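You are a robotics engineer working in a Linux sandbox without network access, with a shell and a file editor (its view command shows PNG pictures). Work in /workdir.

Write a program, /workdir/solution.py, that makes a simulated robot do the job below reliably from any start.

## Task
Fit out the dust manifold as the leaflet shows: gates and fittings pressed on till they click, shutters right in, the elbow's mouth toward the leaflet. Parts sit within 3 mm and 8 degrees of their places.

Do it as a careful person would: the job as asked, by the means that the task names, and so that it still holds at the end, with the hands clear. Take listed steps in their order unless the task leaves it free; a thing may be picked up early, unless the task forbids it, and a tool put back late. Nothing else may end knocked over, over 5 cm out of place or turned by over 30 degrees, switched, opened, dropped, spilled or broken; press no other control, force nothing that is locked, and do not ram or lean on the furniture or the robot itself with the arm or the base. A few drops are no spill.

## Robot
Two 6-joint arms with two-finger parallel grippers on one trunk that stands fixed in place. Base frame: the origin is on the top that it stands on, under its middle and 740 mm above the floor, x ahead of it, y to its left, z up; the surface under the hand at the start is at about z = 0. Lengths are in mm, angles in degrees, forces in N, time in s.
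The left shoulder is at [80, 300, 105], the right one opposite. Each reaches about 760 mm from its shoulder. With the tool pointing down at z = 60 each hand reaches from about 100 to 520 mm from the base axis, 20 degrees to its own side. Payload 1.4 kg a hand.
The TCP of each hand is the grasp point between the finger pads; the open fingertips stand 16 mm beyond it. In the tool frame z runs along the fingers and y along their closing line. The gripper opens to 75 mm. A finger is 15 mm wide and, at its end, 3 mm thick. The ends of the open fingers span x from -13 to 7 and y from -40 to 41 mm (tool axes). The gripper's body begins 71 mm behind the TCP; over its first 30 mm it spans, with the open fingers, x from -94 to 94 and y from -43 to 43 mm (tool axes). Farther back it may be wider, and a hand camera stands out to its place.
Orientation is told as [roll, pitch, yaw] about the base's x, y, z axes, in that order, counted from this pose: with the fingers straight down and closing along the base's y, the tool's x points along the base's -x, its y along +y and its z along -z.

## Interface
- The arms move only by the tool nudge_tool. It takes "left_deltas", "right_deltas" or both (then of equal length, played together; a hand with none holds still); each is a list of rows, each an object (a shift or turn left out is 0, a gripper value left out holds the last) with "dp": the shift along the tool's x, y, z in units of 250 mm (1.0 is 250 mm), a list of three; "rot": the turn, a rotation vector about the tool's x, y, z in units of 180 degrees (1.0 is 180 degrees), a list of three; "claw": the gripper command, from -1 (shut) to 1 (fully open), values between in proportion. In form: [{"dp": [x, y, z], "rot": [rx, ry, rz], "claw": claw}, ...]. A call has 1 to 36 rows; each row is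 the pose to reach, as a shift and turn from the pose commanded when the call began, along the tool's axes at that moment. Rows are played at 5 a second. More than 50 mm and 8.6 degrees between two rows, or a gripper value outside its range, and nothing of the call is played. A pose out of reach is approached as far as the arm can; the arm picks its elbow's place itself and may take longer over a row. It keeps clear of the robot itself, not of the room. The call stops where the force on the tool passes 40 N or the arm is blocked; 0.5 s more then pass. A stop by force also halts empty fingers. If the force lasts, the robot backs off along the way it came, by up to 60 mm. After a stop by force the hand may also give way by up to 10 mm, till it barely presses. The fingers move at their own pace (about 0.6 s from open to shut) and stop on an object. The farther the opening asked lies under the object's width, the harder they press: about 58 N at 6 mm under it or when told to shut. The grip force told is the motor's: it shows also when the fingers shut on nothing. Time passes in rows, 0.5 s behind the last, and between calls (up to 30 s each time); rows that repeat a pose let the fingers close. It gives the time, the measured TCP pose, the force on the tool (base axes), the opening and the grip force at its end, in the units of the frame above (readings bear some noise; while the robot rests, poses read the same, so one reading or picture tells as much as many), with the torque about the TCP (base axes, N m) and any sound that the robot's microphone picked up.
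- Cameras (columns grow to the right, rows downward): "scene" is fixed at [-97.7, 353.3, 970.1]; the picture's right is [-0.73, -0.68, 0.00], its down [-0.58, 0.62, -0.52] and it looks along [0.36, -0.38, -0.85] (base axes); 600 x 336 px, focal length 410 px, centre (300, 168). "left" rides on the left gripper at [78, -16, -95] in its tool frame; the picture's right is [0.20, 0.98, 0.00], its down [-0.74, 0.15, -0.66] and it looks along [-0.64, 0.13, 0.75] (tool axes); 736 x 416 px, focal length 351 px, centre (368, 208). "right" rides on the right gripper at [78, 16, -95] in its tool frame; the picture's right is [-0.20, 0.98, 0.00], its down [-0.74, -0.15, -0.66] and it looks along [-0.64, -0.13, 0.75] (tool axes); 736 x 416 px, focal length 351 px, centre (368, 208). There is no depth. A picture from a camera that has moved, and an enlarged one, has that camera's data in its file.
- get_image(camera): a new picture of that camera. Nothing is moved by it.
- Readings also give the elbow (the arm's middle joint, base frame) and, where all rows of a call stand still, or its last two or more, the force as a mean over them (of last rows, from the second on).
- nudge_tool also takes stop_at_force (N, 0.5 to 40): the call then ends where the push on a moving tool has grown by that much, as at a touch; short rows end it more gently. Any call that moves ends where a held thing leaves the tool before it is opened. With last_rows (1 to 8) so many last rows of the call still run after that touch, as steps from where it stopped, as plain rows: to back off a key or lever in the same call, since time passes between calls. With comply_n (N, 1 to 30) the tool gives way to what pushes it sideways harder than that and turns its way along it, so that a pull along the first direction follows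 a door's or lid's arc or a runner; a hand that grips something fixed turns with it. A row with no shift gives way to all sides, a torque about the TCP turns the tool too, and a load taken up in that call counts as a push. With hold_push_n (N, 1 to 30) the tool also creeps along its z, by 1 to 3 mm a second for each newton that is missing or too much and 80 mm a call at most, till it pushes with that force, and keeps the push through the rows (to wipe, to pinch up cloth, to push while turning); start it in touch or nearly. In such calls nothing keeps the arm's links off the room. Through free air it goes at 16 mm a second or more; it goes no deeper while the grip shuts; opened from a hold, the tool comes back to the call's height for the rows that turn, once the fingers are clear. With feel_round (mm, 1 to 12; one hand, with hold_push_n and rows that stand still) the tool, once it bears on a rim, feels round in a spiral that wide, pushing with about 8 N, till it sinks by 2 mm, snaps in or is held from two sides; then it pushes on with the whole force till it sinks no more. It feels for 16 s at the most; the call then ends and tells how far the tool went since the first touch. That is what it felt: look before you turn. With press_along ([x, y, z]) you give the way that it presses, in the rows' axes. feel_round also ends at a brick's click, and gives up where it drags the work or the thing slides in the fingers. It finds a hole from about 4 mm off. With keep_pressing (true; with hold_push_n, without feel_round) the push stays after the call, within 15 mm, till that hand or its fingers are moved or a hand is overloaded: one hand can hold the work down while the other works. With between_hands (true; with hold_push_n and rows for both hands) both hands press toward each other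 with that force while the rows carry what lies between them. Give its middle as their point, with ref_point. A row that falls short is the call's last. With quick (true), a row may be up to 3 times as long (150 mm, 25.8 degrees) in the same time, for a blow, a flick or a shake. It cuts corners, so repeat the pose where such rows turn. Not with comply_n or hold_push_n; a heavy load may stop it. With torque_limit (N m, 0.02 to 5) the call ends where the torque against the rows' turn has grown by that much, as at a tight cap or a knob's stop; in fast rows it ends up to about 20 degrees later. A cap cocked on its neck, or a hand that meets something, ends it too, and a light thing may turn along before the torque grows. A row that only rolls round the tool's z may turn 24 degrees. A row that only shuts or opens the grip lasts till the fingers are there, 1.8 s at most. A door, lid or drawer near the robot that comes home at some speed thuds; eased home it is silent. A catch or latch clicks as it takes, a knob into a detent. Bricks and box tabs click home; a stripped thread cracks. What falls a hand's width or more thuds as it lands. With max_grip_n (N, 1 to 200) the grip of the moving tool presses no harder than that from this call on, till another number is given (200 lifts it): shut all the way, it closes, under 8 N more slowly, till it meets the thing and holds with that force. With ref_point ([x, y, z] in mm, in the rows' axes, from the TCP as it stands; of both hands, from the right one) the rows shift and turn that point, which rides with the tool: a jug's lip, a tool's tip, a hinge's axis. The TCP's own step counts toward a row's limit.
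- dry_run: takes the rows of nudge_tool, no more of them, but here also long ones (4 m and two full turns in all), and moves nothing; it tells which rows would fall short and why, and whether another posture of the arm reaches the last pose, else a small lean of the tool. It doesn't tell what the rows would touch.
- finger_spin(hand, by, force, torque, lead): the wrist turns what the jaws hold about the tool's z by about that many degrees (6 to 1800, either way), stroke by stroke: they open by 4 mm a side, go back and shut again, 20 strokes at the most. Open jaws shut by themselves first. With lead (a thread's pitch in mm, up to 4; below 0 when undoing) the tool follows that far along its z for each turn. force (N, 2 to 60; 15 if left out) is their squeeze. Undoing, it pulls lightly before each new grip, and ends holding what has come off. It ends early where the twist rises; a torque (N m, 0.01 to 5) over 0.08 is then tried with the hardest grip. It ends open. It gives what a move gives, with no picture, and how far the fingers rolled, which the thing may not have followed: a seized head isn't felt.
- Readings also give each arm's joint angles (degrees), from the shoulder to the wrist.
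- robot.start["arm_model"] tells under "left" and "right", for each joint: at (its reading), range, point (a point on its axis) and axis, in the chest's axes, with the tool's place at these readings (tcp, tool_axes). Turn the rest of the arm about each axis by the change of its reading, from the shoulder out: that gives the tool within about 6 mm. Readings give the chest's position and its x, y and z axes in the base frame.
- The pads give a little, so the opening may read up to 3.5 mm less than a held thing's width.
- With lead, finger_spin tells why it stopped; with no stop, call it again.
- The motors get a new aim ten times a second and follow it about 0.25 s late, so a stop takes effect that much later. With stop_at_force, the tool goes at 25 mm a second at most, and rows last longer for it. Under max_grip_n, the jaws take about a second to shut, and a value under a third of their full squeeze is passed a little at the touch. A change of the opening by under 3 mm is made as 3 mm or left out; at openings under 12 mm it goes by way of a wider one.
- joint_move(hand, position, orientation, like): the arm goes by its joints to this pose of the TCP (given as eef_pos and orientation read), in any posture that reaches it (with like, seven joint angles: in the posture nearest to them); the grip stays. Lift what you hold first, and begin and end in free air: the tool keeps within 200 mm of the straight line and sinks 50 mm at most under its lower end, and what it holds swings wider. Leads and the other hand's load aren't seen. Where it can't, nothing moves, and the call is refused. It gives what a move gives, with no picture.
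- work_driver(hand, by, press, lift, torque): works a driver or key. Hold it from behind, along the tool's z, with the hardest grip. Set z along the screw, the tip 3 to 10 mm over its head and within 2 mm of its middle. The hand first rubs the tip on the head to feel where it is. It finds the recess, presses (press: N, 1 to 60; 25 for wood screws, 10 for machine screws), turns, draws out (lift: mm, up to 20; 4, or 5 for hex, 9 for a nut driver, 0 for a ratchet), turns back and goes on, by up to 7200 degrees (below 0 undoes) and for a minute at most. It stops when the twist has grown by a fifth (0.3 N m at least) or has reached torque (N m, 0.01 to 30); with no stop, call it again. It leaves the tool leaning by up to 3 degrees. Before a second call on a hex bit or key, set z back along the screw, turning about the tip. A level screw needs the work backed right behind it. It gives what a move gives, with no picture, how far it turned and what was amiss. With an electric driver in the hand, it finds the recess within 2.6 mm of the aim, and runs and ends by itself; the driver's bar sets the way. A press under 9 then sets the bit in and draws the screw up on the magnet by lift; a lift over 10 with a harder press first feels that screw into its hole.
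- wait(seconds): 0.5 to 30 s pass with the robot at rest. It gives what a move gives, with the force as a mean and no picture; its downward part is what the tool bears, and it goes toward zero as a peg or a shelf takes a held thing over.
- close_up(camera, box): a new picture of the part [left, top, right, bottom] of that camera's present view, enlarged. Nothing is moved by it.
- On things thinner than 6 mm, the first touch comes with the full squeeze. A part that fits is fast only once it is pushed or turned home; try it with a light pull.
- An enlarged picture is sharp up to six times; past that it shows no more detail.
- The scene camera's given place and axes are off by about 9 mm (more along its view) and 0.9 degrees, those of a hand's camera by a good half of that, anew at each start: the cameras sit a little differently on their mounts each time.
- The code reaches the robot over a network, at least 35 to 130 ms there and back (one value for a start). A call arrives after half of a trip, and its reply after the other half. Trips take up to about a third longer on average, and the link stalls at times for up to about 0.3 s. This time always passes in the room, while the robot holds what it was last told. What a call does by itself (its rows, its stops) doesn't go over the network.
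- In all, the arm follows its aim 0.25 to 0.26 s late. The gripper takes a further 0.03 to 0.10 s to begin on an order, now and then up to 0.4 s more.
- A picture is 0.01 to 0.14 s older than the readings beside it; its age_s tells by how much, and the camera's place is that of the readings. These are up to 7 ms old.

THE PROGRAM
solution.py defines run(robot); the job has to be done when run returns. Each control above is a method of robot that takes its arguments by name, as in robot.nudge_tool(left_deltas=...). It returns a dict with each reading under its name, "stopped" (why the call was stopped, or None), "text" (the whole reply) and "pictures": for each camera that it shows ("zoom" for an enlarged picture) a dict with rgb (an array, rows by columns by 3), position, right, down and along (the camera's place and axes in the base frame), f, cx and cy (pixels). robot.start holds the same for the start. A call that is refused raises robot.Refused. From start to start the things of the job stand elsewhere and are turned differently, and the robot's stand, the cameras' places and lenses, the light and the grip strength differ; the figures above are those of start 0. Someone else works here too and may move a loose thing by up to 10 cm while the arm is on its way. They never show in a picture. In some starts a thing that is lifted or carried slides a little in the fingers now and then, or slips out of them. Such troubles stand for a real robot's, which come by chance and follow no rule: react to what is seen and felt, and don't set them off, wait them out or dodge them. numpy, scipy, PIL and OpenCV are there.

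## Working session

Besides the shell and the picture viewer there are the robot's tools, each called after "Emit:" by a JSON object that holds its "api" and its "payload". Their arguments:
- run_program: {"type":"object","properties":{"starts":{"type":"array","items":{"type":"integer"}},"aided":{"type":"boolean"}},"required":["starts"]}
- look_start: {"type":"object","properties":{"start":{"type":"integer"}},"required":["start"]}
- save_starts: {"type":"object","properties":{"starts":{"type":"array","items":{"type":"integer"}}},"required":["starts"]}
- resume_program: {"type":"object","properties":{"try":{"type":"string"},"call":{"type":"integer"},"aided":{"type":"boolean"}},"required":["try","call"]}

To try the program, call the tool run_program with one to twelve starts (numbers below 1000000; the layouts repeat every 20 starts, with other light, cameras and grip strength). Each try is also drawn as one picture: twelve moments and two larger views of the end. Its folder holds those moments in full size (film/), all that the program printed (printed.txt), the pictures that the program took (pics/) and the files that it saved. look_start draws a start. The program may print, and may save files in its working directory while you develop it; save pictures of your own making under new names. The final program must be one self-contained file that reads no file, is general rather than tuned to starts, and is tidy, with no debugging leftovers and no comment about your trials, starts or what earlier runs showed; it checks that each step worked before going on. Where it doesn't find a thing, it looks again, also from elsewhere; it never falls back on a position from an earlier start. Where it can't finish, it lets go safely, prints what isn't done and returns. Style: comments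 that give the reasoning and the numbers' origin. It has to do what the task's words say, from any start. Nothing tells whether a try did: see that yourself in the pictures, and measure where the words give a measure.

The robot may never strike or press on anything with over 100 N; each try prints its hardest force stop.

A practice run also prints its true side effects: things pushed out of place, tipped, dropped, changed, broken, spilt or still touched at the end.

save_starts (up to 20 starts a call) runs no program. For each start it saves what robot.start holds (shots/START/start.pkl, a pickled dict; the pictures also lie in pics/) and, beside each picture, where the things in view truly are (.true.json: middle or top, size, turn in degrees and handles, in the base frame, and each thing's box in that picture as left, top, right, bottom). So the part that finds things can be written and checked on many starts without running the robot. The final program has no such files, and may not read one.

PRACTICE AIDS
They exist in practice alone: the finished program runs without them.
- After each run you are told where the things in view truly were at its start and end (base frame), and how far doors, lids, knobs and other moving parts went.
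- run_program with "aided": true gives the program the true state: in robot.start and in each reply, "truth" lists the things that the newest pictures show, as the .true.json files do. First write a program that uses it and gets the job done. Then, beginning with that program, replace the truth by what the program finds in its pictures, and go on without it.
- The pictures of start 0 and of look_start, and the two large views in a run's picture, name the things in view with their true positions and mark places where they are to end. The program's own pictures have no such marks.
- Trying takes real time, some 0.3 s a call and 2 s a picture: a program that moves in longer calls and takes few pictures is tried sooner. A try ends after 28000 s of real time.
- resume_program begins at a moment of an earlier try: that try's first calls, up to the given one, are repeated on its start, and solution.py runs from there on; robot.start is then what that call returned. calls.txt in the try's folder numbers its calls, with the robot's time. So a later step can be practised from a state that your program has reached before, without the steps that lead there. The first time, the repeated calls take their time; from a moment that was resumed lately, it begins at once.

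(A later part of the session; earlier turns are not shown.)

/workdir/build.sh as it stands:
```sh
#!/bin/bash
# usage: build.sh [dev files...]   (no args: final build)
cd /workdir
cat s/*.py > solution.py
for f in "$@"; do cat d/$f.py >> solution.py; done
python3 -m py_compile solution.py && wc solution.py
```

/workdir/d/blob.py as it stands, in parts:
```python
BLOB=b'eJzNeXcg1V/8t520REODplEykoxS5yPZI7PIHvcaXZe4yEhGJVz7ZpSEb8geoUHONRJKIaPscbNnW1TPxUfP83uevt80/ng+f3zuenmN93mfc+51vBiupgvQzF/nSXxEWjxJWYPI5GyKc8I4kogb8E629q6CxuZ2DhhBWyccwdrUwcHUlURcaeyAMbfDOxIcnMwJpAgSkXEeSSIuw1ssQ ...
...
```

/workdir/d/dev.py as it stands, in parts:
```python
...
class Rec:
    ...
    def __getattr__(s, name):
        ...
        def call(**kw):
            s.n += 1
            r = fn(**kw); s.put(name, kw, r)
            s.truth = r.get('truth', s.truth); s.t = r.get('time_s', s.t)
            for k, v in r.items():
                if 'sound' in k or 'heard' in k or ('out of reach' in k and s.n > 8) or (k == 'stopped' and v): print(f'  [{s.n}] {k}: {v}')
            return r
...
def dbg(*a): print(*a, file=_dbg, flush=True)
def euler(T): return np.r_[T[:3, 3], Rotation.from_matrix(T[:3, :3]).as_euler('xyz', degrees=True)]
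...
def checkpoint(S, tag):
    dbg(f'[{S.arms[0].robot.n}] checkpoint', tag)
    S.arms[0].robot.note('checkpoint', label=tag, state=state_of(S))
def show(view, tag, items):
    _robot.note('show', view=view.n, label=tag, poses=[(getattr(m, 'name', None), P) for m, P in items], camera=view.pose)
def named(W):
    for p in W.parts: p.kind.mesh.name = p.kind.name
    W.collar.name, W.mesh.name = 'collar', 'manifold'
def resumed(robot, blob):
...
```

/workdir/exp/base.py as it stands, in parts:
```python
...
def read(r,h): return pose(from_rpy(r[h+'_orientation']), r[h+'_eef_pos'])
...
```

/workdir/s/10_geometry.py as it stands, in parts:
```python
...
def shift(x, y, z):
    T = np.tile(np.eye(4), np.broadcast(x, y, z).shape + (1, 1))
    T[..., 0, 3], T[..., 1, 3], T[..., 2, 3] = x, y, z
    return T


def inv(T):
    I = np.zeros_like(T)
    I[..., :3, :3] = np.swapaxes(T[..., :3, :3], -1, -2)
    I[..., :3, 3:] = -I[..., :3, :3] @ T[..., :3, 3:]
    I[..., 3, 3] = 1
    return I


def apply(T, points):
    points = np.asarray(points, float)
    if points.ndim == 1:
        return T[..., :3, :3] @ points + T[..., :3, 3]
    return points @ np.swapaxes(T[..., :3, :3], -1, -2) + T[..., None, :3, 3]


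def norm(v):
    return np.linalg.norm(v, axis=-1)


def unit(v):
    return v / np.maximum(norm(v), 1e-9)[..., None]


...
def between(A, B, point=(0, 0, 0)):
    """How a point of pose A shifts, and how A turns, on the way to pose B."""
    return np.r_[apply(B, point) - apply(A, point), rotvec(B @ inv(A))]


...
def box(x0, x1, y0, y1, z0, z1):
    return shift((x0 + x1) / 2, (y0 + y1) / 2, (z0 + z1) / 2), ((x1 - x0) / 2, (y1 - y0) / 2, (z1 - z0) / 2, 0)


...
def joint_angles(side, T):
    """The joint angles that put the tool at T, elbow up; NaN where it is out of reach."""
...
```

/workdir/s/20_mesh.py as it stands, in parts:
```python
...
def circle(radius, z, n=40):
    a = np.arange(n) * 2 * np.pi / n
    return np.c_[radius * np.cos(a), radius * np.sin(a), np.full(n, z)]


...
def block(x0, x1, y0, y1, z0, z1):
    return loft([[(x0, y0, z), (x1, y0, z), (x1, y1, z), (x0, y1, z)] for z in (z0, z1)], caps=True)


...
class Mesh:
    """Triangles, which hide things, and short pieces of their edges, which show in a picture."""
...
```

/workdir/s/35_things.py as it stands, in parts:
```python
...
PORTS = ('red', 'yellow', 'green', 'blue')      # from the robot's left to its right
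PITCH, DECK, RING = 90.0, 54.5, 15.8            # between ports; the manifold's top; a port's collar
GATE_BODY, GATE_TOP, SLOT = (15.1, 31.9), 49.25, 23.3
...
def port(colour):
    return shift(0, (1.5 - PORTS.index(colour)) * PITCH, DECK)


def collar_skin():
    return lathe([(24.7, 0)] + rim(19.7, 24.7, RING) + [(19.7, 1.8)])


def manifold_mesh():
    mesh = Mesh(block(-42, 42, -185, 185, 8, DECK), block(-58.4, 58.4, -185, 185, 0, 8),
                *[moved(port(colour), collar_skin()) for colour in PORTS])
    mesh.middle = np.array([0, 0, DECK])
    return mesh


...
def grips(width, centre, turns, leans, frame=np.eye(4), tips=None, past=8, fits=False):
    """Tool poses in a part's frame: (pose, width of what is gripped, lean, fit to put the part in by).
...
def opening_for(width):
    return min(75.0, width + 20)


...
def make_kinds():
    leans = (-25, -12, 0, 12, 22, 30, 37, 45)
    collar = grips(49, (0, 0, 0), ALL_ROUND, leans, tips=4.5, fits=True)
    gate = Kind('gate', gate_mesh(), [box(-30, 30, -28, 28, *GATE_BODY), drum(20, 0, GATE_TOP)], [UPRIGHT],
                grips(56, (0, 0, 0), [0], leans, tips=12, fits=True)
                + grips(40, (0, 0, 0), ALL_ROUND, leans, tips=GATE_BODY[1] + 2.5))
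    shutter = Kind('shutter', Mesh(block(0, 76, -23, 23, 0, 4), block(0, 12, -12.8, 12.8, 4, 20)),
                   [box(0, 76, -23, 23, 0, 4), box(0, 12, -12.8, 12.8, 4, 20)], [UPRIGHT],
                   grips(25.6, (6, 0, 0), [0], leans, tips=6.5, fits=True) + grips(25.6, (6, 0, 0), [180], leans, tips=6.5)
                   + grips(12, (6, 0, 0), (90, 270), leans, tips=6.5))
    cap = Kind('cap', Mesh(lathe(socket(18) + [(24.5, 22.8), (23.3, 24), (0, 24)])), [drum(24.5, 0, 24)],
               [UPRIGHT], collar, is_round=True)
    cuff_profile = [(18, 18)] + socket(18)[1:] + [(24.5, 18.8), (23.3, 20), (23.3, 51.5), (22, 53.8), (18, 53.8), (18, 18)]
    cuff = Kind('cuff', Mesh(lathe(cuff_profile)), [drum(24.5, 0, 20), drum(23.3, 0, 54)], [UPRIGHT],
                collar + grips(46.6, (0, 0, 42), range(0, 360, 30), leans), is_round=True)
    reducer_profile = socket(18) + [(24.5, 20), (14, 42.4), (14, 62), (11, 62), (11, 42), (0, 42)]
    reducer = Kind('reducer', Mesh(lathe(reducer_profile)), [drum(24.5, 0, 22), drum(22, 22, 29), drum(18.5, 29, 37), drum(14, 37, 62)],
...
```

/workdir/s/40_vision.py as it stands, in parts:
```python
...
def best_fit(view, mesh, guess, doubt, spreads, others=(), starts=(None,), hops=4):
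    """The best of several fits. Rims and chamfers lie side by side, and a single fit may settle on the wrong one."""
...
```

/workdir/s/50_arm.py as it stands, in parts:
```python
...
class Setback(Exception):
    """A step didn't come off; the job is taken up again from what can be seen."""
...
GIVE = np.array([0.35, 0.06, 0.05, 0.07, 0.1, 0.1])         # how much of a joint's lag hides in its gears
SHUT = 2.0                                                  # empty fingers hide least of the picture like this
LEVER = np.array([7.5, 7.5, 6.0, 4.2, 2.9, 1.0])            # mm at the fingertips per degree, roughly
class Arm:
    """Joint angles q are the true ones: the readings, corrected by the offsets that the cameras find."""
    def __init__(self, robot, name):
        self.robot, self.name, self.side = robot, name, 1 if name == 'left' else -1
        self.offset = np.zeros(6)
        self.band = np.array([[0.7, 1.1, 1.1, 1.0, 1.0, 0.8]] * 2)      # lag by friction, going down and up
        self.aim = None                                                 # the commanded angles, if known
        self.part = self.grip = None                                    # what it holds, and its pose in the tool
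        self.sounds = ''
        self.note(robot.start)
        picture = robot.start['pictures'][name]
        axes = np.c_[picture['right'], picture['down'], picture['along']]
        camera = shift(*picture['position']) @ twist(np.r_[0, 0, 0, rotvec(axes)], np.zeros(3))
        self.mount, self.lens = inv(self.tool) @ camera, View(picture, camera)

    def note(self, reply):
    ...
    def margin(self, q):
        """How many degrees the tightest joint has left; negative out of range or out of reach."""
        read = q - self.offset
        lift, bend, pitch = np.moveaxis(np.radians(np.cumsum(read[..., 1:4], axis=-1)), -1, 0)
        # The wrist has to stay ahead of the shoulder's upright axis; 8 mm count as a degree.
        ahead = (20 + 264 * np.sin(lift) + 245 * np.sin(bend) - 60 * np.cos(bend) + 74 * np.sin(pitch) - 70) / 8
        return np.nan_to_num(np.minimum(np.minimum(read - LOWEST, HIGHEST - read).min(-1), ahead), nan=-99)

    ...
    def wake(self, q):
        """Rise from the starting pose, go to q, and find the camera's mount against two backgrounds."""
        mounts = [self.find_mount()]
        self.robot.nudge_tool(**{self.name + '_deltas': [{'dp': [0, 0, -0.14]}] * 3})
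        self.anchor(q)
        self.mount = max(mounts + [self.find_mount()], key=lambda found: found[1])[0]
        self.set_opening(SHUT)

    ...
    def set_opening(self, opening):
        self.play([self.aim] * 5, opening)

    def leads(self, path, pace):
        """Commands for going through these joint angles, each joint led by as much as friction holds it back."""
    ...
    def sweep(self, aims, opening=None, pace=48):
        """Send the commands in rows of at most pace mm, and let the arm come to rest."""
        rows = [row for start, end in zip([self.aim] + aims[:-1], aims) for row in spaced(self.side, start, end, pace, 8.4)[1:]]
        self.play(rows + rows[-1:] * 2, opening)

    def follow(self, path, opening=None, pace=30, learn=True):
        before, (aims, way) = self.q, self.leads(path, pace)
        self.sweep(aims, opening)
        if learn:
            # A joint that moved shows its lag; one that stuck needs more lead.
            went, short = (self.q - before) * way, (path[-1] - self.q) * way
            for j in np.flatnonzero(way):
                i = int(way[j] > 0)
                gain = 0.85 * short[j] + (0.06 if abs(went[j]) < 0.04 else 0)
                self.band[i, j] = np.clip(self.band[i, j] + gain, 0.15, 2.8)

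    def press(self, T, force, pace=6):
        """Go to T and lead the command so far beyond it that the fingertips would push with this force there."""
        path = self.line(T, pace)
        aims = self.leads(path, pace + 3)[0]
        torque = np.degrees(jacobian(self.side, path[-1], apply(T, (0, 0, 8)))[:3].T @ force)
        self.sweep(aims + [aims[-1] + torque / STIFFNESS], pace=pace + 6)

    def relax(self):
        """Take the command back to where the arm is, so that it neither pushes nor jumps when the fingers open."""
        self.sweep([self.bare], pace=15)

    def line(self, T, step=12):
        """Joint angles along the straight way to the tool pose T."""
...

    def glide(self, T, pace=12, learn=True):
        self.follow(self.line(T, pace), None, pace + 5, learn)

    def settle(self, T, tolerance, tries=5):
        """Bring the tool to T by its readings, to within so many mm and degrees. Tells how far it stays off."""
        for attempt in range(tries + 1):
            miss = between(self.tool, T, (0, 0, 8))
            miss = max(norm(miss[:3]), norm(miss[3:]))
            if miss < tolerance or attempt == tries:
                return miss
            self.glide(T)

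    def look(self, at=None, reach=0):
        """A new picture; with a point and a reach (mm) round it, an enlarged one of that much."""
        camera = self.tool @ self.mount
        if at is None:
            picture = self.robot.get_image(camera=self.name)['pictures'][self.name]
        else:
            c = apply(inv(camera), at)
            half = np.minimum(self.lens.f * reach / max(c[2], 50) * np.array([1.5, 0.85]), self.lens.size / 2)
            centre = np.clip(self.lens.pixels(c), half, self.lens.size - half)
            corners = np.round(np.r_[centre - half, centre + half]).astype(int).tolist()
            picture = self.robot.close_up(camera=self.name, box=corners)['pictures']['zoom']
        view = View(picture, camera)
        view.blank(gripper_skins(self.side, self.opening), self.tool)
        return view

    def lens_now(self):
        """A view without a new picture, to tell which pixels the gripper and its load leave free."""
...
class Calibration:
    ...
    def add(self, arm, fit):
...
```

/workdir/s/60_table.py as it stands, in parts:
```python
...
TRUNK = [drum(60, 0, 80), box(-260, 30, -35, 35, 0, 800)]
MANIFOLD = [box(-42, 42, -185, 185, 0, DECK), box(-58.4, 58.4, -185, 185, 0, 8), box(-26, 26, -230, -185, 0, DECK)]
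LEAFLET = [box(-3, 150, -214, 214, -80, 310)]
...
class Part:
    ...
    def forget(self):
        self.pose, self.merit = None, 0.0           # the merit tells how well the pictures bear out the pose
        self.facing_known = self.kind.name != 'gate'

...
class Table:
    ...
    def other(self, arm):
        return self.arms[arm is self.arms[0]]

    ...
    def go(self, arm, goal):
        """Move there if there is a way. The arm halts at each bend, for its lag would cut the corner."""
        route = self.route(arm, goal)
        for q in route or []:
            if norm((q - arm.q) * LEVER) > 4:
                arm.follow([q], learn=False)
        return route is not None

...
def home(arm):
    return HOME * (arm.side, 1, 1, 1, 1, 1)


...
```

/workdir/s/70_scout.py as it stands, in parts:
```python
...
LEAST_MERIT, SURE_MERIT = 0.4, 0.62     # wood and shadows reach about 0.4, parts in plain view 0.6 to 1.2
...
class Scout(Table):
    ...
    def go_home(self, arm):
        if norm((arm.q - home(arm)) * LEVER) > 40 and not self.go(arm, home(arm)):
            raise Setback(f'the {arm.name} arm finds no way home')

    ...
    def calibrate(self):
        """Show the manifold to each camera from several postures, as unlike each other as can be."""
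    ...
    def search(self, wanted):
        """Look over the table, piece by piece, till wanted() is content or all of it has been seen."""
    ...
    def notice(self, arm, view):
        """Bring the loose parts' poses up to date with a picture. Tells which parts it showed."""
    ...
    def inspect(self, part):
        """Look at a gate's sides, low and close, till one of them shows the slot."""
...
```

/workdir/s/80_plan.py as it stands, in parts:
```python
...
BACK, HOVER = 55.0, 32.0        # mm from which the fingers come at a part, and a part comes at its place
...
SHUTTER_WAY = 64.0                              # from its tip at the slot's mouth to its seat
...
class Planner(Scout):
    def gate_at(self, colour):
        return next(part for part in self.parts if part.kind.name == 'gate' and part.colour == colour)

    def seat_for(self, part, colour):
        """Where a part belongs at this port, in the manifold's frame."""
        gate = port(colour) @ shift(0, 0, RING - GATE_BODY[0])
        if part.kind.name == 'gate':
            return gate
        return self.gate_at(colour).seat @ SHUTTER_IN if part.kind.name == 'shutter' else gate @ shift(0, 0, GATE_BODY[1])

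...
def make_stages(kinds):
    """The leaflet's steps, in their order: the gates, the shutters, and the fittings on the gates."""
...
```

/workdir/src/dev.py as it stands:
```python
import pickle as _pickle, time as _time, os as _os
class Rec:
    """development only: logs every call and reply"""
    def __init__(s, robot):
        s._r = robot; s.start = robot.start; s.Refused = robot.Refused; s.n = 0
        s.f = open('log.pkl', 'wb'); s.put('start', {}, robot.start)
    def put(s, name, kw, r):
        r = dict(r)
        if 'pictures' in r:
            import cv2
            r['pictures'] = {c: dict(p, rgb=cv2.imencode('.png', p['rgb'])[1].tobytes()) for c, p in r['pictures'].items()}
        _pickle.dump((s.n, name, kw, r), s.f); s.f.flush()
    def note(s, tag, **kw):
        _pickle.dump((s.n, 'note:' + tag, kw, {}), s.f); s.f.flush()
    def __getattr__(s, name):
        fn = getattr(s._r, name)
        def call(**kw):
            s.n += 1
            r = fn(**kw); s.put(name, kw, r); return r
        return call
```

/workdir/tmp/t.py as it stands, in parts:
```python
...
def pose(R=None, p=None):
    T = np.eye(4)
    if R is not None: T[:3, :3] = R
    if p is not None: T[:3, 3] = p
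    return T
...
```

```bash
cd /workdir; export OMP_NUM_THREADS=1 OPENBLAS_NUM_THREADS=1; python3 - <<'E'
def sub(p,old,new,n=1):
    s=open(p).read();assert s.count(old)>=1,(p,old);open(p,'w').write(s.replace(old,new) if n==0 else s.replace(old,new,n))
sub('s/35_things.py','90.0, 54.5, 15.8','90.0, 56.5, 15.8')
sub('s/35_things.py','block(-42, 42, -185, 185, 8, DECK), block(-58.4, 58.4, -185, 185, 0, 8)','block(-42, 42, -185, 185, 10, DECK), block(-58.4, 58.4, -185, 185, 2, 10)')
sub('s/60_table.py','box(-58.4, 58.4, -185, 185, 0, 8)','box(-58.4, 58.4, -185, 185, 0, 10)')
sub('s/35_things.py','grips(25.6, (6, 0, 0), [0], leans, tips=6.5, fits=True)','grips(25.6, (4, 0, 0), [0], leans, tips=7, fits=True)')
p='s/50_arm.py';s=open(p).read()
a=s.index("    def follow(self");b=s.index("    def press(self")
s=s[:a]+'''    def follow(self, path, pace=30, learn=True):
        before, (aims, way) = self.q, self.leads(path, pace)
        self.sweep(aims)
        if learn:
            # A joint that was sent a fair way shows by its miss how much lead it needs in this posture.
            for j in np.flatnonzero((path[-1] - before) * way > 0.6 * LEAST_RUN):
                i = int(way[j] > 0)
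                self.band[i, j] = np.clip(self.band[i, j] + 0.75 * (path[-1][j] - self.q[j]) * way[j], 0.15, 3.2)

'''+s[b:]
a=s.index("    def glide(self");b=s.index("    def look(self")
s=s[:a]+'''    def glide(self, T, pace=12, learn=True):
        self.follow(self.line(T, pace), pace + 5, learn)

    def run_up(self, T, back, beyond=0):
        """Come slowly at T from so far back (a vector), and go on by so many mm.

        A joint that only inches sticks and then jumps, but one that has had a run ends within a
        tenth of a degree or two. So each joint is given a run, though the way is then not quite straight.
        """
        onward = np.linspace(0, beyond, int(beyond / 2) + 1)
        start, *path = joint_angles(self.side, shift(*np.r_[[back], -np.outer(onward, unit(back))].T) @ T)
        if self.margin(np.array([start] + path)).min() < -1:
            raise Setback(f'the {self.name} arm cannot reach along a straight line')
        way = np.sign(path[0] - start + 0.2 * np.sign(self.lag))
        start = path[0] - way * np.maximum(np.abs(path[0] - start), LEAST_RUN)
        self.follow([start], learn=False)
        self.follow(list(np.linspace(start, path[0], 8)[1:]) + path[1:], learn=not beyond)

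    def settle(self, T, back, tolerance, point=(0, 0, 8), tries=4):
        """Run up to T till a point on the tool is within so many mm of its place, or twice that along the way."""
        for _ in range(tries):
            self.run_up(T, back)
            miss = between(self.tool, T, point)[:3]
            dbg('   run', between(self.tool, T, point), 'lag', self.lag)
            if norm(miss - 0.5 * (miss @ unit(back)) * unit(back)) < tolerance:
                break

'''+s[b:]
s=s.replace("SHUT = 2.0 ","LEAST_RUN = np.array([0.4, 0.7, 0.9, 0.9, 0.9, 0.9])        # degrees; about two jumps of a sticking joint\nSHUT = 2.0 ")
s=s.replace("np.array([[0.7, 1.1, 1.1, 1.0, 1.0, 0.8]] * 2)      # lag by friction, going down and up","np.array([[0.6, 1.8, 1.2, 1.0, 1.0, 0.8], [0.6, 1.2, 1.0, 0.9, 0.9, 0.8]])      # lag by friction, each way")
open(p,'w').write(s)
E
cat > s/85_work.py <<'E'
# ---------------------------------------------------------------------------------------------
# Taking parts, putting them down, and fitting them.

FINE = (1.6, 1.1, 0.8, 0.55, 0.4)               # spreads (mm) for a fit whose guess is good
PUSHES = (12, 19, 25, 31, 36, 41)               # N; a push fit takes up to 25, and the joints' friction some 10 more


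class Worker(Planner):
    def __init__(self, arms, parts):
        super().__init__(arms, parts)
        self.collar = Mesh(collar_skin())

    def reach(self, arm, tool):
        q = joint_angles(arm.side, tool)
        if arm.margin(q) < 0 or not self.go(arm, q):
            raise Setback(f'the {arm.name} arm finds no way')

    def refind(self, arm, part, doubt):
        """Fit a loose part anew in a picture from close by."""
        view = arm.look()
        starts = [None] + [shift(*step) @ part.pose for step in circle(doubt, 0, 4) if doubt > 5]
        fit = best_fit(view, part.kind.mesh, part.pose, (doubt, doubt, doubt * 0.7, 1.5, 1.5, doubt), (doubt / 2, 2.4) + FINE, starts=starts)
        dbg(f'[{view.n}] refind {part}', between(part.pose, fit.pose, part.kind.mesh.middle), f'{fit.outline:.2f} {fit.score:.2f} {fit.count}')
        show(view, 'refind', [(part.kind.mesh, fit.pose)])
        if fit.outline < 0.33:
            part.forget()
            self.notice(arm, view)
            raise Setback(f'the {part} is not where it was')
        part.pose = fit.pose

    def pick(self, move):
        arm, part = move.arm, move.part
        self.go_home(self.other(arm))
        arm.set_opening(opening_for(move.width))
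        self.reach(arm, part.pose @ move.grip @ shift(0, 0, -BACK))
        self.refind(arm, part, 9)
        arm.glide(part.pose @ move.grip @ shift(0, 0, -14), pace=5)
        self.refind(arm, part, 3)
        tool = part.pose @ move.grip
        arm.settle(tool, -12 * tool[:3, 2], 1.8, tries=3)
        arm.part, arm.grip = part, inv(arm.tool) @ part.pose
        arm.set_opening(0)
        dbg('  width', arm.opening, move.width, 'grip off', between(arm.grip, inv(move.grip), part.kind.mesh.middle))
        if not -5 < arm.opening - move.width < 3:
            raise Setback(f'the fingers missed the {part}')
        arm.grip = shift(0, -apply(arm.grip, apply(move.grip, (0, 0, 8)))[1], 0) @ arm.grip
        arm.glide(shift(0, 0, HOVER) @ arm.tool, learn=False)
        self.measure_grip(arm, self.look_at_load(arm), 3)

    def look_at_load(self, arm):
        return arm.look(apply(arm.tool @ arm.grip, arm.part.kind.mesh.middle), 55)

    def measure_grip(self, arm, view, doubt, others=()):
        mesh = arm.part.kind.mesh
        fit = best_fit(view, mesh, arm.tool @ arm.grip, (doubt,) * 6, (2.4,) + FINE, others)
        dbg(f'[{view.n}] in hand', between(arm.tool @ arm.grip, fit.pose, mesh.middle), f'{fit.outline:.2f} {fit.score:.2f} {fit.count}')
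        show(view, 'hand', [(mesh, fit.pose)])
        arm.grip = inv(arm.tool) @ fit.pose
        return fit

    def let_go(self, arm):
        arm.relax()
        arm.set_opening(opening_for(arm.opening))
        arm.part = None
        arm.glide(arm.tool @ shift(0, 0, -BACK), learn=False)

    def put_down(self, move):
        arm, part = move.arm, move.part
        self.reach(arm, shift(0, 0, HOVER) @ move.release @ inv(arm.grip))
        self.measure_grip(arm, self.look_at_load(arm), 3)
        tool = move.release @ inv(arm.grip)
        arm.glide(shift(0, 0, 10) @ tool, pace=5)
        arm.press(shift(0, 0, -4) @ tool, np.array([0, 0, -1.0]), pace=3)
        dbg('  put down', between(tool, arm.tool), 'lag', arm.lag, arm.force)
        part.pose = move.target
        self.let_go(arm)
        self.refind(arm, part, 9)

    def sight_joint(self, move, seat, spot):
        """Measure the held part and its seat in one picture of a spot in the seat's frame. Gives the seat's pose."""
        arm, part, colour = move.arm, move.part, move.port
        mesh, host = (self.collar, port(colour)) if part.kind.name == 'gate' else (self.gate_at(colour).kind.mesh, self.gate_at(colour).seat)
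        inside = inv(host) @ self.seat_for(part, colour)
        host = seat @ inv(inside)
        view = arm.look(apply(seat, spot), 55)
        fit = best_fit(view, mesh, host, (3, 3, 3, 0.3, 0.3, 1), (2.4,) + FINE, [(part.kind.mesh, arm.tool @ arm.grip)])
        dbg(f'[{view.n}] host', between(host, fit.pose), f'{fit.outline:.2f} {fit.score:.2f} {fit.count}')
        held = self.measure_grip(arm, view, 1.5, [(mesh, fit.pose)])
        show(view, 'joint', [(mesh, fit.pose), (part.kind.mesh, held.pose)])
        seat = fit.pose @ inside
        dbg('   part from seat', euler(inv(seat) @ held.pose))
        return seat

    def lead_in(self, move, out, depth, tip):
        """Start the held part into its seat. In the part's frame, it comes from the side out, and its tip goes in by depth."""
        arm, seat, spot = move.arm, move.target, np.add(tip, (depth + 8) * out)

        def tool(short):
            return seat @ shift(*(short * out)) @ inv(arm.grip)

        def off():
            return apply(inv(seat) @ arm.tool @ arm.grip, tip) - tip

        self.reach(arm, tool(depth + 20))
        seat = self.sight_joint(move, seat, spot)
        arm.glide(tool(depth + 10), pace=3)
        for _ in range(6):
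            back = 12 * seat[:3, :3] @ out
            arm.settle(tool(depth + 4.5), back, 0.9, apply(arm.grip, tip))
            seat = self.sight_joint(move, seat, spot)
            if norm(np.cross(off(), out)) < 1.6:
                arm.run_up(tool(depth), back, beyond=10)
                dbg('  entered', off(), 'F', arm.force, 'lag', arm.lag)
                if off() @ out < depth - 4:
                    return seat
        raise Setback(f'the {move.part} does not go into its seat')

    def press_on(self, move):
        arm, part = move.arm, move.part
        depth = GATE_BODY[0] if part.kind.name == 'gate' else GATE_TOP - GATE_BODY[1]
        seat = self.lead_in(move, np.array([0, 0, 1.0]), depth, (0, 0, 0))
        arm.sounds = ''
        for force in PUSHES:
            arm.press(seat @ inv(arm.grip), np.array([0, 0, -force]))
            dbg('  pressed', force, euler(inv(seat) @ arm.tool @ arm.grip), 'F', arm.force, 'lag', arm.lag, arm.sounds)
            if arm.sounds:
                break
        else:
            raise Setback(f'the {part} did not click')
        self.finish(move, seat)

    def slide_in(self, move):
        arm = move.arm
        seat = self.lead_in(move, np.array([-1.0, 0, 0]), SHUTTER_WAY, (76, 0, 2))
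        arm.sounds = ''
        for short, force in ((30, 0), (0, 0), (0, 8), (0, 16)):
            arm.press(seat @ shift(-short, 0, 0) @ inv(arm.grip), force * seat[:3, 0])
            dbg('  pushed', short, force, euler(inv(seat) @ arm.tool @ arm.grip), 'F', arm.force, 'lag', arm.lag, arm.sounds)
            seat = self.sight_joint(move, seat, (10, 0, 5))
        self.finish(move, seat)

    def finish(self, move, seat):
        arm, part = move.arm, move.part
        part.port, part.seat = move.port, self.seat_for(part, move.port)
        self.let_go(arm)
        view = arm.look(apply(seat, (0, 0, 15)), 60)
        show(view, 'done', [(part.kind.mesh, seat)])

    def carry_out(self, move):
        dbg(f'== {move.part} {move.arm.name} lean {move.part.kind.lean[move.choice % len(move.part.kind.grip)]} width {move.width} to', move.port, euler(move.target))
        self.pick(move)
        if move.port is None:
            self.put_down(move)
        elif move.part.kind.name == 'shutter':
            self.slide_in(move)
        else:
            self.press_on(move)


E
cat > d/full.py <<'E'
def run(robot):
    global _robot
    _robot = robot = Rec(robot); t0 = _time.time()
    if 'BLOB' in globals():
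        W, stages = resumed(robot, BLOB); named(W)
    else:
        arms = [Arm(robot, n) for n in ('left', 'right')]
        for a in arms: a.wake(home(a))
        stages = make_stages(make_kinds())
        W = Worker(arms, sum(stages, [])); named(W)
        W.calibrate(); robot.note('search')
        W.search(lambda: all(p.merit > SURE_MERIT for p in W.parts))
        for p in stages[0]: W.inspect(p)
        checkpoint(W, 'survey')
    count = 0
    try:
        for stage in stages:
            while count < globals().get('MOVES', 99) and (todo := [p for p in stage if not p.fitted]):
                move = min((m for m in map(W.plan, todo) if m), key=lambda m: m.cost)
                W.carry_out(move); count += 1
                checkpoint(W, f'{move.part} {move.port}')
    except Setback as e: print('setback', e)
    print('done', count, robot.n, robot.t, round(_time.time() - t0), round(_time.process_time()))
E
sed -i "s/if 'sound' in k or 'heard' in k or/if ('heard' in k and v != 'snap') or/" d/dev.py; ./build.sh dev full
```

```text
 1792 12150 94737 solution.py
```

Emit:
{"api": "run_program", "payload": {"starts": [1,2,3,4], "aided": true}}

```text
start 1: the program ran to its end; ended at 990 s after 557 calls; force stops 0; side effects: none; picture: runs/017_start1/film.png
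truly, at the start (base frame, mm): gate shutter middle [271.0, 31.0, 10.0], turned -110.0 degrees; gate shutter middle [265.0, -89.0, 10.0], turned -77.0 degrees; gate shutter middle [244.0, 349.0, 10.0], turned 33.0 degrees; gate shutter middle [323.0, -339.0, 10.0], turned -58.0 degrees; red blast gate middle [345.0, -177.0, 25.0], turned -157.0 degrees; black elbow middle [522.0, 278.0, 23.0], turned 101.0 degrees; yellow blast gate middle [366.0, -13.0, 25.0], turned -94.0 degrees; grey reducer middle [484.0, -423.0, 21.0], turned 38.0 degrees; green blast gate middle [245.0, -192.0, 25.0], turned 126.0 degrees; ribbed hose cuff middle [231.0, 238.0, 27.0], turned -167.0 degrees; blue blast gate middle [357.0, 170.0, 25.0], turned 168.0 degrees; blanking cap middle [267.0, -489.0, 12.0], turned -75.0 degrees; pointed infill middle [380.0, -546.0, 10.0], turned 0.0 degrees; pointed infill middle [500.0, -546.0, 10.0], turned 0.0 degrees; under bar middle [438.0, -596.0, 10.0], turned 0.0 degrees; leaflet middle [656.0, -70.0, 133.0], turned -89.0 degrees
truly, at the end (base frame, mm): gate shutter middle [458.0, 85.0, 88.0], turned -91.0 degrees; gate shutter middle [458.0, -185.0, 88.0], turned -89.0 degrees; gate shutter middle [458.0, -5.0, 88.0], turned -90.0 degrees; gate shutter middle [458.0, -95.0, 88.0], turned -90.0 degrees; red blast gate middle [470.0, 85.0, 82.0], turned -90.0 degrees; black elbow middle [522.0, 278.0, 23.0], turned 101.0 degrees; yellow blast gate middle [470.0, -5.0, 82.0], turned -90.0 degrees; grey reducer middle [484.0, -423.0, 21.0], turned 38.0 degrees; green blast gate middle [470.0, -95.0, 82.0], turned -90.0 degrees; ribbed hose cuff middle [231.0, 238.0, 27.0], turned -167.0 degrees; blue blast gate middle [470.0, -185.0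, 82.0], turned -90.0 degrees; blanking cap middle [470.0, -185.0, 101.0], turned -90.0 degrees; model slat middle [346.0, 609.0, 5.0], turned 0.0 degrees; model slat middle [354.0, 656.0, 5.0], turned 0.0 degrees; model slat middle [342.0, 703.0, 5.0], turned 0.0 degrees
  [363] stopped: stopped in row 17 (left hand): the arm was blocked; the commanded pose is now the measured one
  [403] stopped: stopped in row 19 (right hand): the arm was blocked; the commanded pose is now the measured one
setback the orange cuff is not where it was
done 12 557 989.5 830 54

start 2: the program ran to its end; ended at 230 s after 105 calls; force stops 0; side effects: none; picture: runs/017_start2/film.png
truly, at the start (base frame, mm): gate shutter middle [242.0, 118.0, 10.0], turned 2.0 degrees; gate shutter middle [226.0, -28.0, 10.0], turned -87.0 degrees; gate shutter middle [311.0, 427.0, 10.0], turned -84.0 degrees; gate shutter middle [260.0, -316.0, 10.0], turned -178.0 degrees; black elbow middle [428.0, 340.0, 23.0], turned -41.0 degrees; yellow blast gate middle [363.0, 97.0, 25.0], turned 45.0 degrees; grey reducer middle [452.0, -198.0, 21.0], turned 11.0 degrees; green blast gate middle [353.0, -173.0, 25.0], turned 113.0 degrees; ribbed hose cuff middle [522.0, 438.0, 27.0], turned 92.0 degrees; blue blast gate middle [255.0, 249.0, 25.0], turned -132.0 degrees; blanking cap middle [503.0, -345.0, 12.0], turned 126.0 degrees; pointed infill middle [380.0, -446.0, 10.0], turned 0.0 degrees; pointed infill middle [500.0, -446.0, 10.0], turned 0.0 degrees; under bar middle [438.0, -496.0, 10.0], turned 0.0 degrees; under bar middle [438.0, -540.0, 10.0], turned 0.0 degrees; halved infill middle [265.0, -530.0, 10.0], turned -90.0 degrees
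truly, at the end (base frame, mm): gate shutter middle [242.0, 118.0, 10.0], turned 2.0 degrees; gate shutter middle [226.0, -28.0, 10.0], turned -87.0 degrees; gate shutter middle [311.0, 427.0, 10.0], turned -84.0 degrees; gate shutter middle [260.0, -316.0, 10.0], turned -178.0 degrees; red blast gate middle [339.0, -58.0, 25.0], turned -80.0 degrees; black elbow middle [428.0, 340.0, 23.0], turned -41.0 degrees; grey reducer middle [452.0, -198.0, 21.0], turned 11.0 degrees; green blast gate middle [353.0, -173.0, 25.0], turned 113.0 degrees; ribbed hose cuff middle [522.0, 438.0, 27.0], turned 92.0 degrees; blue blast gate middle [255.0, 249.0, 25.0], turned -132.0 degrees; blanking cap middle [503.0, -345.0, 12.0], turned 126.0 degrees; pointed infill middle [380.0, -446.0, 10.0], turned 0.0 degrees; halved infill middle [265.0, -530.0, 10.0], turned -90.0 degrees; under bar middle [438.0, -496.0, 10.0], turned 0.0 degrees; under bar middle [438.0, -540.0, 10.0], turned 0.0 degrees; pointed infill middle [500.0, -446.0, 10.0], turned 0.0 degrees
setback the left arm finds no way
done 0 105 230.3 170 34

start 3: the program ran to its end; ended at 288 s after 148 calls; force stops 0; side effects: none; picture: runs/017_start3/film.png
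truly, at the start (base frame, mm): gate shutter middle [262.0, 51.0, 10.0], turned 79.0 degrees; gate shutter middle [192.0, -36.0, 10.0], turned -81.0 degrees; gate shutter middle [238.0, 305.0, 10.0], turned -42.0 degrees; gate shutter middle [266.0, -397.0, 10.0], turned 62.0 degrees; red blast gate middle [279.0, -148.0, 25.0], turned 48.0 degrees; black elbow middle [465.0, 301.0, 23.0], turned 60.0 degrees; yellow blast gate middle [290.0, 148.0, 25.0], turned -117.0 degrees; grey reducer middle [531.0, -282.0, 21.0], turned 125.0 degrees; green blast gate middle [215.0, -250.0, 25.0], turned 139.0 degrees; ribbed hose cuff middle [330.0, 297.0, 27.0], turned -117.0 degrees; blue blast gate middle [154.0, 183.0, 25.0], turned 117.0 degrees; blanking cap middle [417.0, -376.0, 12.0], turned 44.0 degrees; pointed infill middle [450.0, -496.0, 10.0], turned 0.0 degrees; pointed infill middle [330.0, -496.0, 10.0], turned 0.0 degrees; under bar middle [388.0, -546.0, 10.0], turned 0.0 degrees; under bar middle [388.0, -590.0, 10.0], turned 0.0 degrees
truly, at the end (base frame, mm): gate shutter middle [262.0, 51.0, 10.0], turned 79.0 degrees; gate shutter middle [192.0, -36.0, 10.0], turned -81.0 degrees; gate shutter middle [238.0, 305.0, 10.0], turned -42.0 degrees; black elbow middle [465.0, 301.0, 23.0], turned 60.0 degrees; yellow blast gate middle [420.0, 45.0, 82.0], turned -90.0 degrees; grey reducer middle [531.0, -282.0, 21.0], turned 125.0 degrees; green blast gate middle [215.0, -250.0, 25.0], turned 139.0 degrees; ribbed hose cuff middle [330.0, 297.0, 27.0], turned -117.0 degrees; blue blast gate middle [191.0, 147.0, 25.0], turned 24.0 degrees; blanking cap middle [417.0, -376.0, 12.0], turned 44.0 degrees; model slat middle [296.0, 659.0, 5.0],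 turned 0.0 degrees; model slat middle [304.0, 706.0, 5.0], turned 0.0 degrees; model slat middle [292.0, 753.0, 5.0], turned 0.0 degrees
setback the right arm finds no way
done 2 148 287.8 217 29

start 4: the program ran to its end; ended at 464 s after 243 calls; force stops 0; side effects: none; picture: runs/017_start4/film.png
truly, at the start (base frame, mm): gate shutter middle [260.0, 61.0, 10.0], turned -73.0 degrees; gate shutter middle [188.0, -59.0, 10.0], turned -101.0 degrees; gate shutter middle [164.0, 224.0, 10.0], turned 10.0 degrees; gate shutter middle [161.0, -239.0, 10.0], turned -101.0 degrees; red blast gate middle [319.0, -25.0, 25.0], turned 175.0 degrees; black elbow middle [391.0, 367.0, 23.0], turned 27.0 degrees; yellow blast gate middle [277.0, 199.0, 25.0], turned 124.0 degrees; grey reducer middle [318.0, -321.0, 21.0], turned -166.0 degrees; green blast gate middle [298.0, -143.0, 25.0], turned -110.0 degrees; ribbed hose cuff middle [282.0, 310.0, 27.0], turned 62.0 degrees; blue blast gate middle [404.0, 260.0, 25.0], turned 156.0 degrees; blanking cap middle [411.0, -395.0, 12.0], turned -84.0 degrees; pointed infill middle [450.0, -496.0, 10.0], turned 0.0 degrees; pointed infill middle [330.0, -496.0, 10.0], turned 0.0 degrees; under bar middle [388.0, -546.0, 10.0], turned 0.0 degrees; under bar middle [388.0, -590.0, 10.0], turned 0.0 degrees
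truly, at the end (base frame, mm): gate shutter middle [260.0, 61.0, 10.0], turned -73.0 degrees; gate shutter middle [188.0, -59.0, 10.0], turned -101.0 degrees; gate shutter middle [164.0, 224.0, 10.0], turned 10.0 degrees; gate shutter middle [161.0, -239.0, 10.0], turned -101.0 degrees; red blast gate middle [420.0, 135.0, 82.0], turned -89.0 degrees; black elbow middle [391.0, 367.0, 23.0], turned 27.0 degrees; yellow blast gate middle [253.0, 223.0, 25.0], turned 177.0 degrees; grey reducer middle [318.0, -321.0, 21.0], turned -166.0 degrees; green blast gate middle [420.0, -45.0, 82.0], turned -90.0 degrees; ribbed hose cuff middle [282.0, 310.0, 27.0], turned 62.0 degrees; blue blast gate middle [420.0, -135.0, 82.0], turned -90.0 degrees; blanking cap middle [411.0, -395.0, 12.0], turned -84.0 degrees; pointed infill middle [330.0, -496.0, 10.0], turned 0.0 degrees; under bar middle [388.0, -546.0, 10.0], turned 0.0 degrees; pointed infill middle [450.0, -496.0, 10.0], turned 0.0 degrees; halved infill middle [215.0, -580.0, 10.0], turned -90.0 degrees
setback the yellow gate is not where it was
done 5 243 464.1 404 38
```

```bash
cd /workdir; grep -n "==" runs/017_start1/debug.txt; awk '/== steel/{c++} c==1||c==2' runs/017_start1/debug.txt | head -90 | cut -c1-150; tail -22 runs/017_start1/debug.txt | cut -c1-150
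```

```text
16:== yellow gate right lean 30 width 56 to yellow [471.25  -9.26  57.2    0.     0.    -0.53]
40:== red gate left lean 30 width 56 to red [472.08  80.74  57.2    0.     0.    -0.53]
59:== green gate left lean 37 width 40 to None [157.31 -39.39   0.     0.     0.   142.52]
69:== green gate right lean 22 width 56 to green [470.43 -99.26  57.2    0.     0.    -0.53]
102:== blue gate left lean 30 width 40 to None [162.32 -50.42   0.     0.     0.   100.15]
112:== blue gate right lean 22 width 56 to blue [ 469.6  -189.25   57.2     0.      0.     -0.53]
139:== steel shutter left lean 22 width 25.6 to red [430.08  81.12  78.5    0.     0.    -0.53]
178:== steel shutter right lean 22 width 25.6 to blue [ 427.6  -188.87   78.5     0.      0.     -0.53]
212:== steel shutter right lean 22 width 25.6 to green [428.43 -98.87  78.5    0.     0.    -0.53]
247:== steel shutter left lean 0 width 12.0 to None [304.91 126.36   0.     0.     0.    70.63]
259:== steel shutter right lean 30 width 25.6 to yellow [429.26  -8.87  78.5    0.     0.    -0.53]
292:== white cap right lean 22 width 49 to blue [ 469.6  -189.25   89.1     0.      0.    -15.53]
315:== orange cuff right lean 30 width 49.0 to green [470.43 -99.26  89.1    0.     0.   -45.53]
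== steel shutter left lean 22 width 25.6 to red [430.08  81.12  78.5    0.     0.    -0.53]
[329] refind steel shutter [ 2.75 -0.42 -0.   -0.36 -0.39 -0.18] 0.44 0.60 148
[331] refind steel shutter [ 0.34 -0.91  0.09  0.23  0.34 -0.23] 0.38 0.56 138
   run [ 1.91  1.73 -0.37  0.36 -0.04 -0.59] lag [ 0.53  1.03  0.91 -0.8  -0.7   0.61]
   run [0.26 0.67 0.44 0.13 0.01 0.22] lag [ 0.5   0.99  0.81 -0.55 -0.59 -0.53]
  width 25.0 25.6 grip off [ 0.16 -0.86  0.37  0.19 -0.05  0.16]
[338] in hand [ 0.27  0.27  0.18 -0.14 -0.2  -0.11] 0.46 0.63 84
[341] host [ 0.25  0.82 -2.74  0.01  0.07 -0.39] 0.68 0.59 171
[341] in hand [-0.26 -0.09  0.12  0.04  0.03 -0.08] 0.61 0.71 38
   part from seat [-84.64   0.93   0.2    0.66   0.19   0.47]
   run [-0.41 -1.23  1.13  0.09 -0.31 -0.22] lag [ 0.32  0.59 -0.91 -0.98 -0.44 -0.7 ]
   run [ 1.45 -0.41 -0.14 -0.31 -0.11  0.19] lag [ 0.48  0.71 -0.94 -1.26 -0.65 -0.61]
[347] host [ 0.33 -0.05 -0.15  0.06 -0.02 -0.25] 0.68 0.58 142
[347] in hand [-0.17 -0.01  0.12  0.04  0.05  0.11] 0.60 0.73 73
   part from seat [-70.47   0.15   0.62   0.28   0.18   0.16]
  entered [-60.14   0.07  -0.91] F [-3.7  1.  -0.4] lag [ 0.75  1.1  -1.32  0.11 -0.38 -0.92]
   run [ 3.27 -2.09  1.16 -0.17 -0.27 -0.19] lag [ 0.51  1.12 -1.6   0.71 -0.66 -0.88]
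   run [-0.32 -0.74  0.1  -0.12 -0.26  0.17] lag [ 0.36  0.85 -1.14  0.42 -0.5  -0.51]
[354] host [ 0.34  0.22 -0.3   0.02 -0.01 -0.1 ] 0.69 0.59 142
[354] in hand [-0.04 -0.04  0.06  0.02 -0.05 -0.06] 0.60 0.73 76
   part from seat [-68.57   0.57   0.6    0.12   0.22  -0.13]
  entered [-55.93  -0.45  -0.44] F [-2.7  0.3 -1. ] lag [ 0.54  1.07 -1.5   0.48 -0.54 -0.65]
  pushed 30 0 [-32.06  -0.27  -0.03   0.03   0.08  -0.11] F [-2.7  0.6 -0.5] lag [ 0.53  1.15 -1.56  0.49 -0.54 -0.66] 
[358] host [-1.36 -0.53  0.47  0.05 -0.04  0.22] 0.67 0.66 130
[358] in hand [-0.01 -0.21 -0.09 -0.21  0.17 -0.37] 0.52 0.67 71
   part from seat [-30.73   0.59  -0.43  -0.23   0.28  -0.7 ]
  pushed 0 0 [-7.08  0.22 -0.19  0.16  1.12 -0.16] F [-3.8  1.9 -1.3] lag [ 0.59  1.19 -1.52 -0.52 -0.08 -0.81] 
[360] host [-0.63  0.47 -0.06  0.06 -0.02 -0.02] 0.68 0.70 109
[360] in hand [-0.28 -0.02  0.19  0.    0.08  0.08] 0.68 0.79 66
   part from seat [-6.73 -0.31  0.14  0.09  1.21 -0.06]
  pushed 0 8 [-8.12  0.76 -0.33  0.17  1.62  0.09] F [-9.6 -2.   4. ] lag [  1.7    0.92  -0.29 -11.88   5.09  -1.02] 
[362] host [-1.12  1.22 -0.8   0.05  0.12  0.05] 0.68 0.69 107
[362] in hand [-0.1   0.07  0.07  0.11  0.01  0.14] 0.69 0.78 67
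   part from seat [-7.12 -0.39  0.45  0.24  1.51  0.19]
  pushed 0 16 [-4.34 -0.04  0.82  0.02  0.61  0.17] F [0.2 0.5 0.3] lag [0. 0. 0. 0. 0. 0.] 
[364] host [ 2.17  0.03  1.21  0.04 -0.09  0.09] 0.69 0.69 110
[364] in hand [-0.04  0.03  0.02  0.03 -0.01  0.08] 0.69 0.78 66
   part from seat [-6.51 -0.05 -0.29  0.01  0.69  0.17]
[368] checkpoint steel shutter red
== steel shutter right lean 22 width 25.6 to blue [ 427.6  -188.87   78.5     0.      0.     -0.53]
[374] refind steel shutter [ 2.83  5.25  1.06  0.2   0.32 -0.63] 0.46 0.60 126
[376] refind steel shutter [ 0.62 -0.32  0.28  0.02  0.48 -0.38] 0.52 0.60 128
   run [-2.15  0.46  1.32  0.05  0.21  1.03] lag [ 0.07 -0.21  1.04 -0.03  1.51 -0.06]
   run [-2.18  0.83  0.83 -0.22 -0.33  1.27] lag [ 0.41 -0.2   1.2  -0.12  1.22 -0.92]
   run [-1.89  1.84  1.34  0.17 -0.49  1.29] lag [ 0.42 -0.39  1.42 -0.42  1.17 -0.12]
  width 25.2 25.6 grip off [-0.76 -2.97  2.05  0.53  0.51  1.18]
[385] in hand [ 1.44  0.55 -0.52 -0.24 -0.54  0.67] 0.50 0.59 88
[388] host [-0.07 -0.46 -2.03 -0.    0.02  0.03] 0.67 0.56 157
[388] in hand [-0.32 -0.08  0.17 -0.27 -0.03  0.35] 0.61 0.68 47
   part from seat [-83.11   1.02   2.57   0.04  -0.4   -0.31]
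   run [-1.   -0.1  -0.93 -0.33  0.19  0.95] lag [-0.19  0.29 -1.13 -0.33  1.41 -0.58]
   run [ 0.24  0.14  0.29  0.07 -0.1   0.01] lag [-0.19  0.25 -1.13 -0.43  1.42  0.81]
[394] host [ 1.45 -0.66 -0.83 -0.04 -0.09  0.16] 0.66 0.58 147
[394] in hand [-0.07 -0.05  0.2   0.26  0.26 -0.14] 0.60 0.68 73
   part from seat [-70.27   0.89   1.23   0.22   0.45  -0.31]
  entered [-54.88   1.05  -1.  ] F [-3.3  0.7 -0.6] lag [-0.36  0.01 -0.93 -0.71  1.4   0.62]
  pushed 30 0 [-31.08  -0.01  -0.15   0.24   0.58   0.11] F [-2.5  0.3 -2.5] lag [-0.05  0.04 -0.84  0.33  0.96  0.68] 
[398] host [-1.16 -0.    0.32 -0.08 -0.06 -0.26] 0.59 0.60 135
[398] in hand [-0.11  0.03 -0.2   0.25  0.5  -0.17] 0.59 0.68 72
   part from seat [-30.1   -0.17  -0.25   0.58   1.15   0.21]
  pushed 0 0 [-8.01 -0.4   0.1  -0.34  1.4   0.48] F [-4.3  1.3 -1. ] lag [-0.38  0.53 -1.24 -0.65 -1.25  0.65] 
[400] host [-0.81  0.13 -0.02 -0.07  0.01  0.24] 0.62 0.59 122
[400] in hand [-0.09  0.03 -0.11  0.05  0.35 -0.16] 0.65 0.73 65
   part from seat [-7.35 -0.19  0.23 -0.21  1.74  0.08]
  pushed 0 8 [-9.   -0.57 -0.6  -0.19  1.74  0.12] F [-6.4  2.4  1.9] lag [ -0.85  -1.91  -0.12 -12.19  -3.53   0.59] 
[402] host [-1.38 -0.32 -0.55 -0.09  0.1   0.25] 0.62 0.59 121
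[402] in hand [-0.08 -0.02 -0.08  0.07  0.24  0.01] 0.64 0.72 65
   part from seat [-7.78 -0.07 -0.06 -0.03  1.89 -0.12]
  pushed 0 16 [-5.16  0.04  0.81  0.23  0.8  -0.07] F [0.8 0.1 0.8] lag [0. 0. 0. 0. 0. 0.] 
[404] host [ 1.88  0.02  1.5  -0.03 -0.04  0.1 ] 0.62 0.60 115
[404] in hand [-0.13 -0.07 -0.1   0.11  0.29 -0.13] 0.66 0.73 66
   part from seat [-7.2   0.13 -0.57  0.37  1.13 -0.29]
[408] checkpoint steel shutter blue
   run [-2.46  0.48 -0.7   0.4   0.65 -0.98] lag [ 0.4   0.97  0.79  0.18 -1.29 -0.23]
   run [-2.3   1.79  0.44  0.35  0.21 -0.71] lag [ 0.32  0.58  1.07  0.14 -1.19 -0.02]
   run [-0.18  1.48 -0.02  0.25  0.58 -0.33] lag [ 0.62  0.83  0.79  0.22 -1.49  0.08]
  width 47.8 49 grip off [ 0.55 -1.38 -0.2   0.37 -0.38 -0.48]
[530] in hand [ 0.05 -0.26  0.04  0.1  -0.24 -0.1 ] 0.68 0.56 125
[534] host [-0.83 -1.42 -2.3  -0.04 -0.05  0.11] 0.19 0.39 210
[534] in hand [ 0.64  0.18 -0.62 -0.11 -1.7  -0.06] 0.74 0.61 118
   part from seat [ 2.21  2.35 42.83  0.65 -1.81  0.28]
   run [ 0.83 -0.58 -3.56 -0.11  0.28 -0.98] lag [-0.25 -1.63  0.98 -0.46  1.19  0.76]
   run [ 0.78 -0.91 -1.63 -0.18 -0.17  0.55] lag [-0.3  -1.78  1.39 -0.9   1.29  0.1 ]
   run [-0.61 -0.78 -1.18 -0.04  0.15  0.72] lag [-0.38 -1.81  1.57 -0.87  1.56 -0.6 ]
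   run [-0.09 -0.53  0.92 -0.03  0.11 -0.18] lag [-0.4  -1.71  1.15 -0.49  1.45 -0.6 ]
[544] host [-0.61  1.05  1.95 -0.03  0.03  0.04] 0.13 0.24 125
[544] in hand [-0.58 -0.12  0.62 -0.07  1.5  -0.07] 0.73 0.60 120
   part from seat [-0.03 -0.72 19.6  -0.37  1.31  0.06]
  entered [-0.5  -0.7   6.97] F [2.4 0.7 1.1] lag [-0.35 -1.46  0.75 -0.29  1.44 -0.55]
  pressed 12 [ 0.53  1.52 -0.09  0.38 -0.05  0.17] F [-0.1 -1.2 16.7] lag [ 0.56  4.42  3.71  3.04  1.21 -0.64] 
  pressed 19 [-1.67  0.36 -1.58  0.42 -1.17 -0.  ] F [ 4.6  0.7 17.8] lag [ 0.34  4.89  5.04  9.16 -1.02 -0.47] 
  pressed 25 [-1.4  -0.22 -4.17 -0.24  1.5  -0.05] F [-0.6  0.6 22.1] lag [-0.25  6.85  5.11  7.43  1.07  0.76] snap
[553] checkpoint white cap blue
== orange cuff right lean 30 width 49.0 to green [470.43 -99.26  89.1    0.     0.   -45.53]
[557] refind orange cuff [ 3.98 -3.94 -0.54  0.7  -0.46  2.51] 0.21 0.30 306
```

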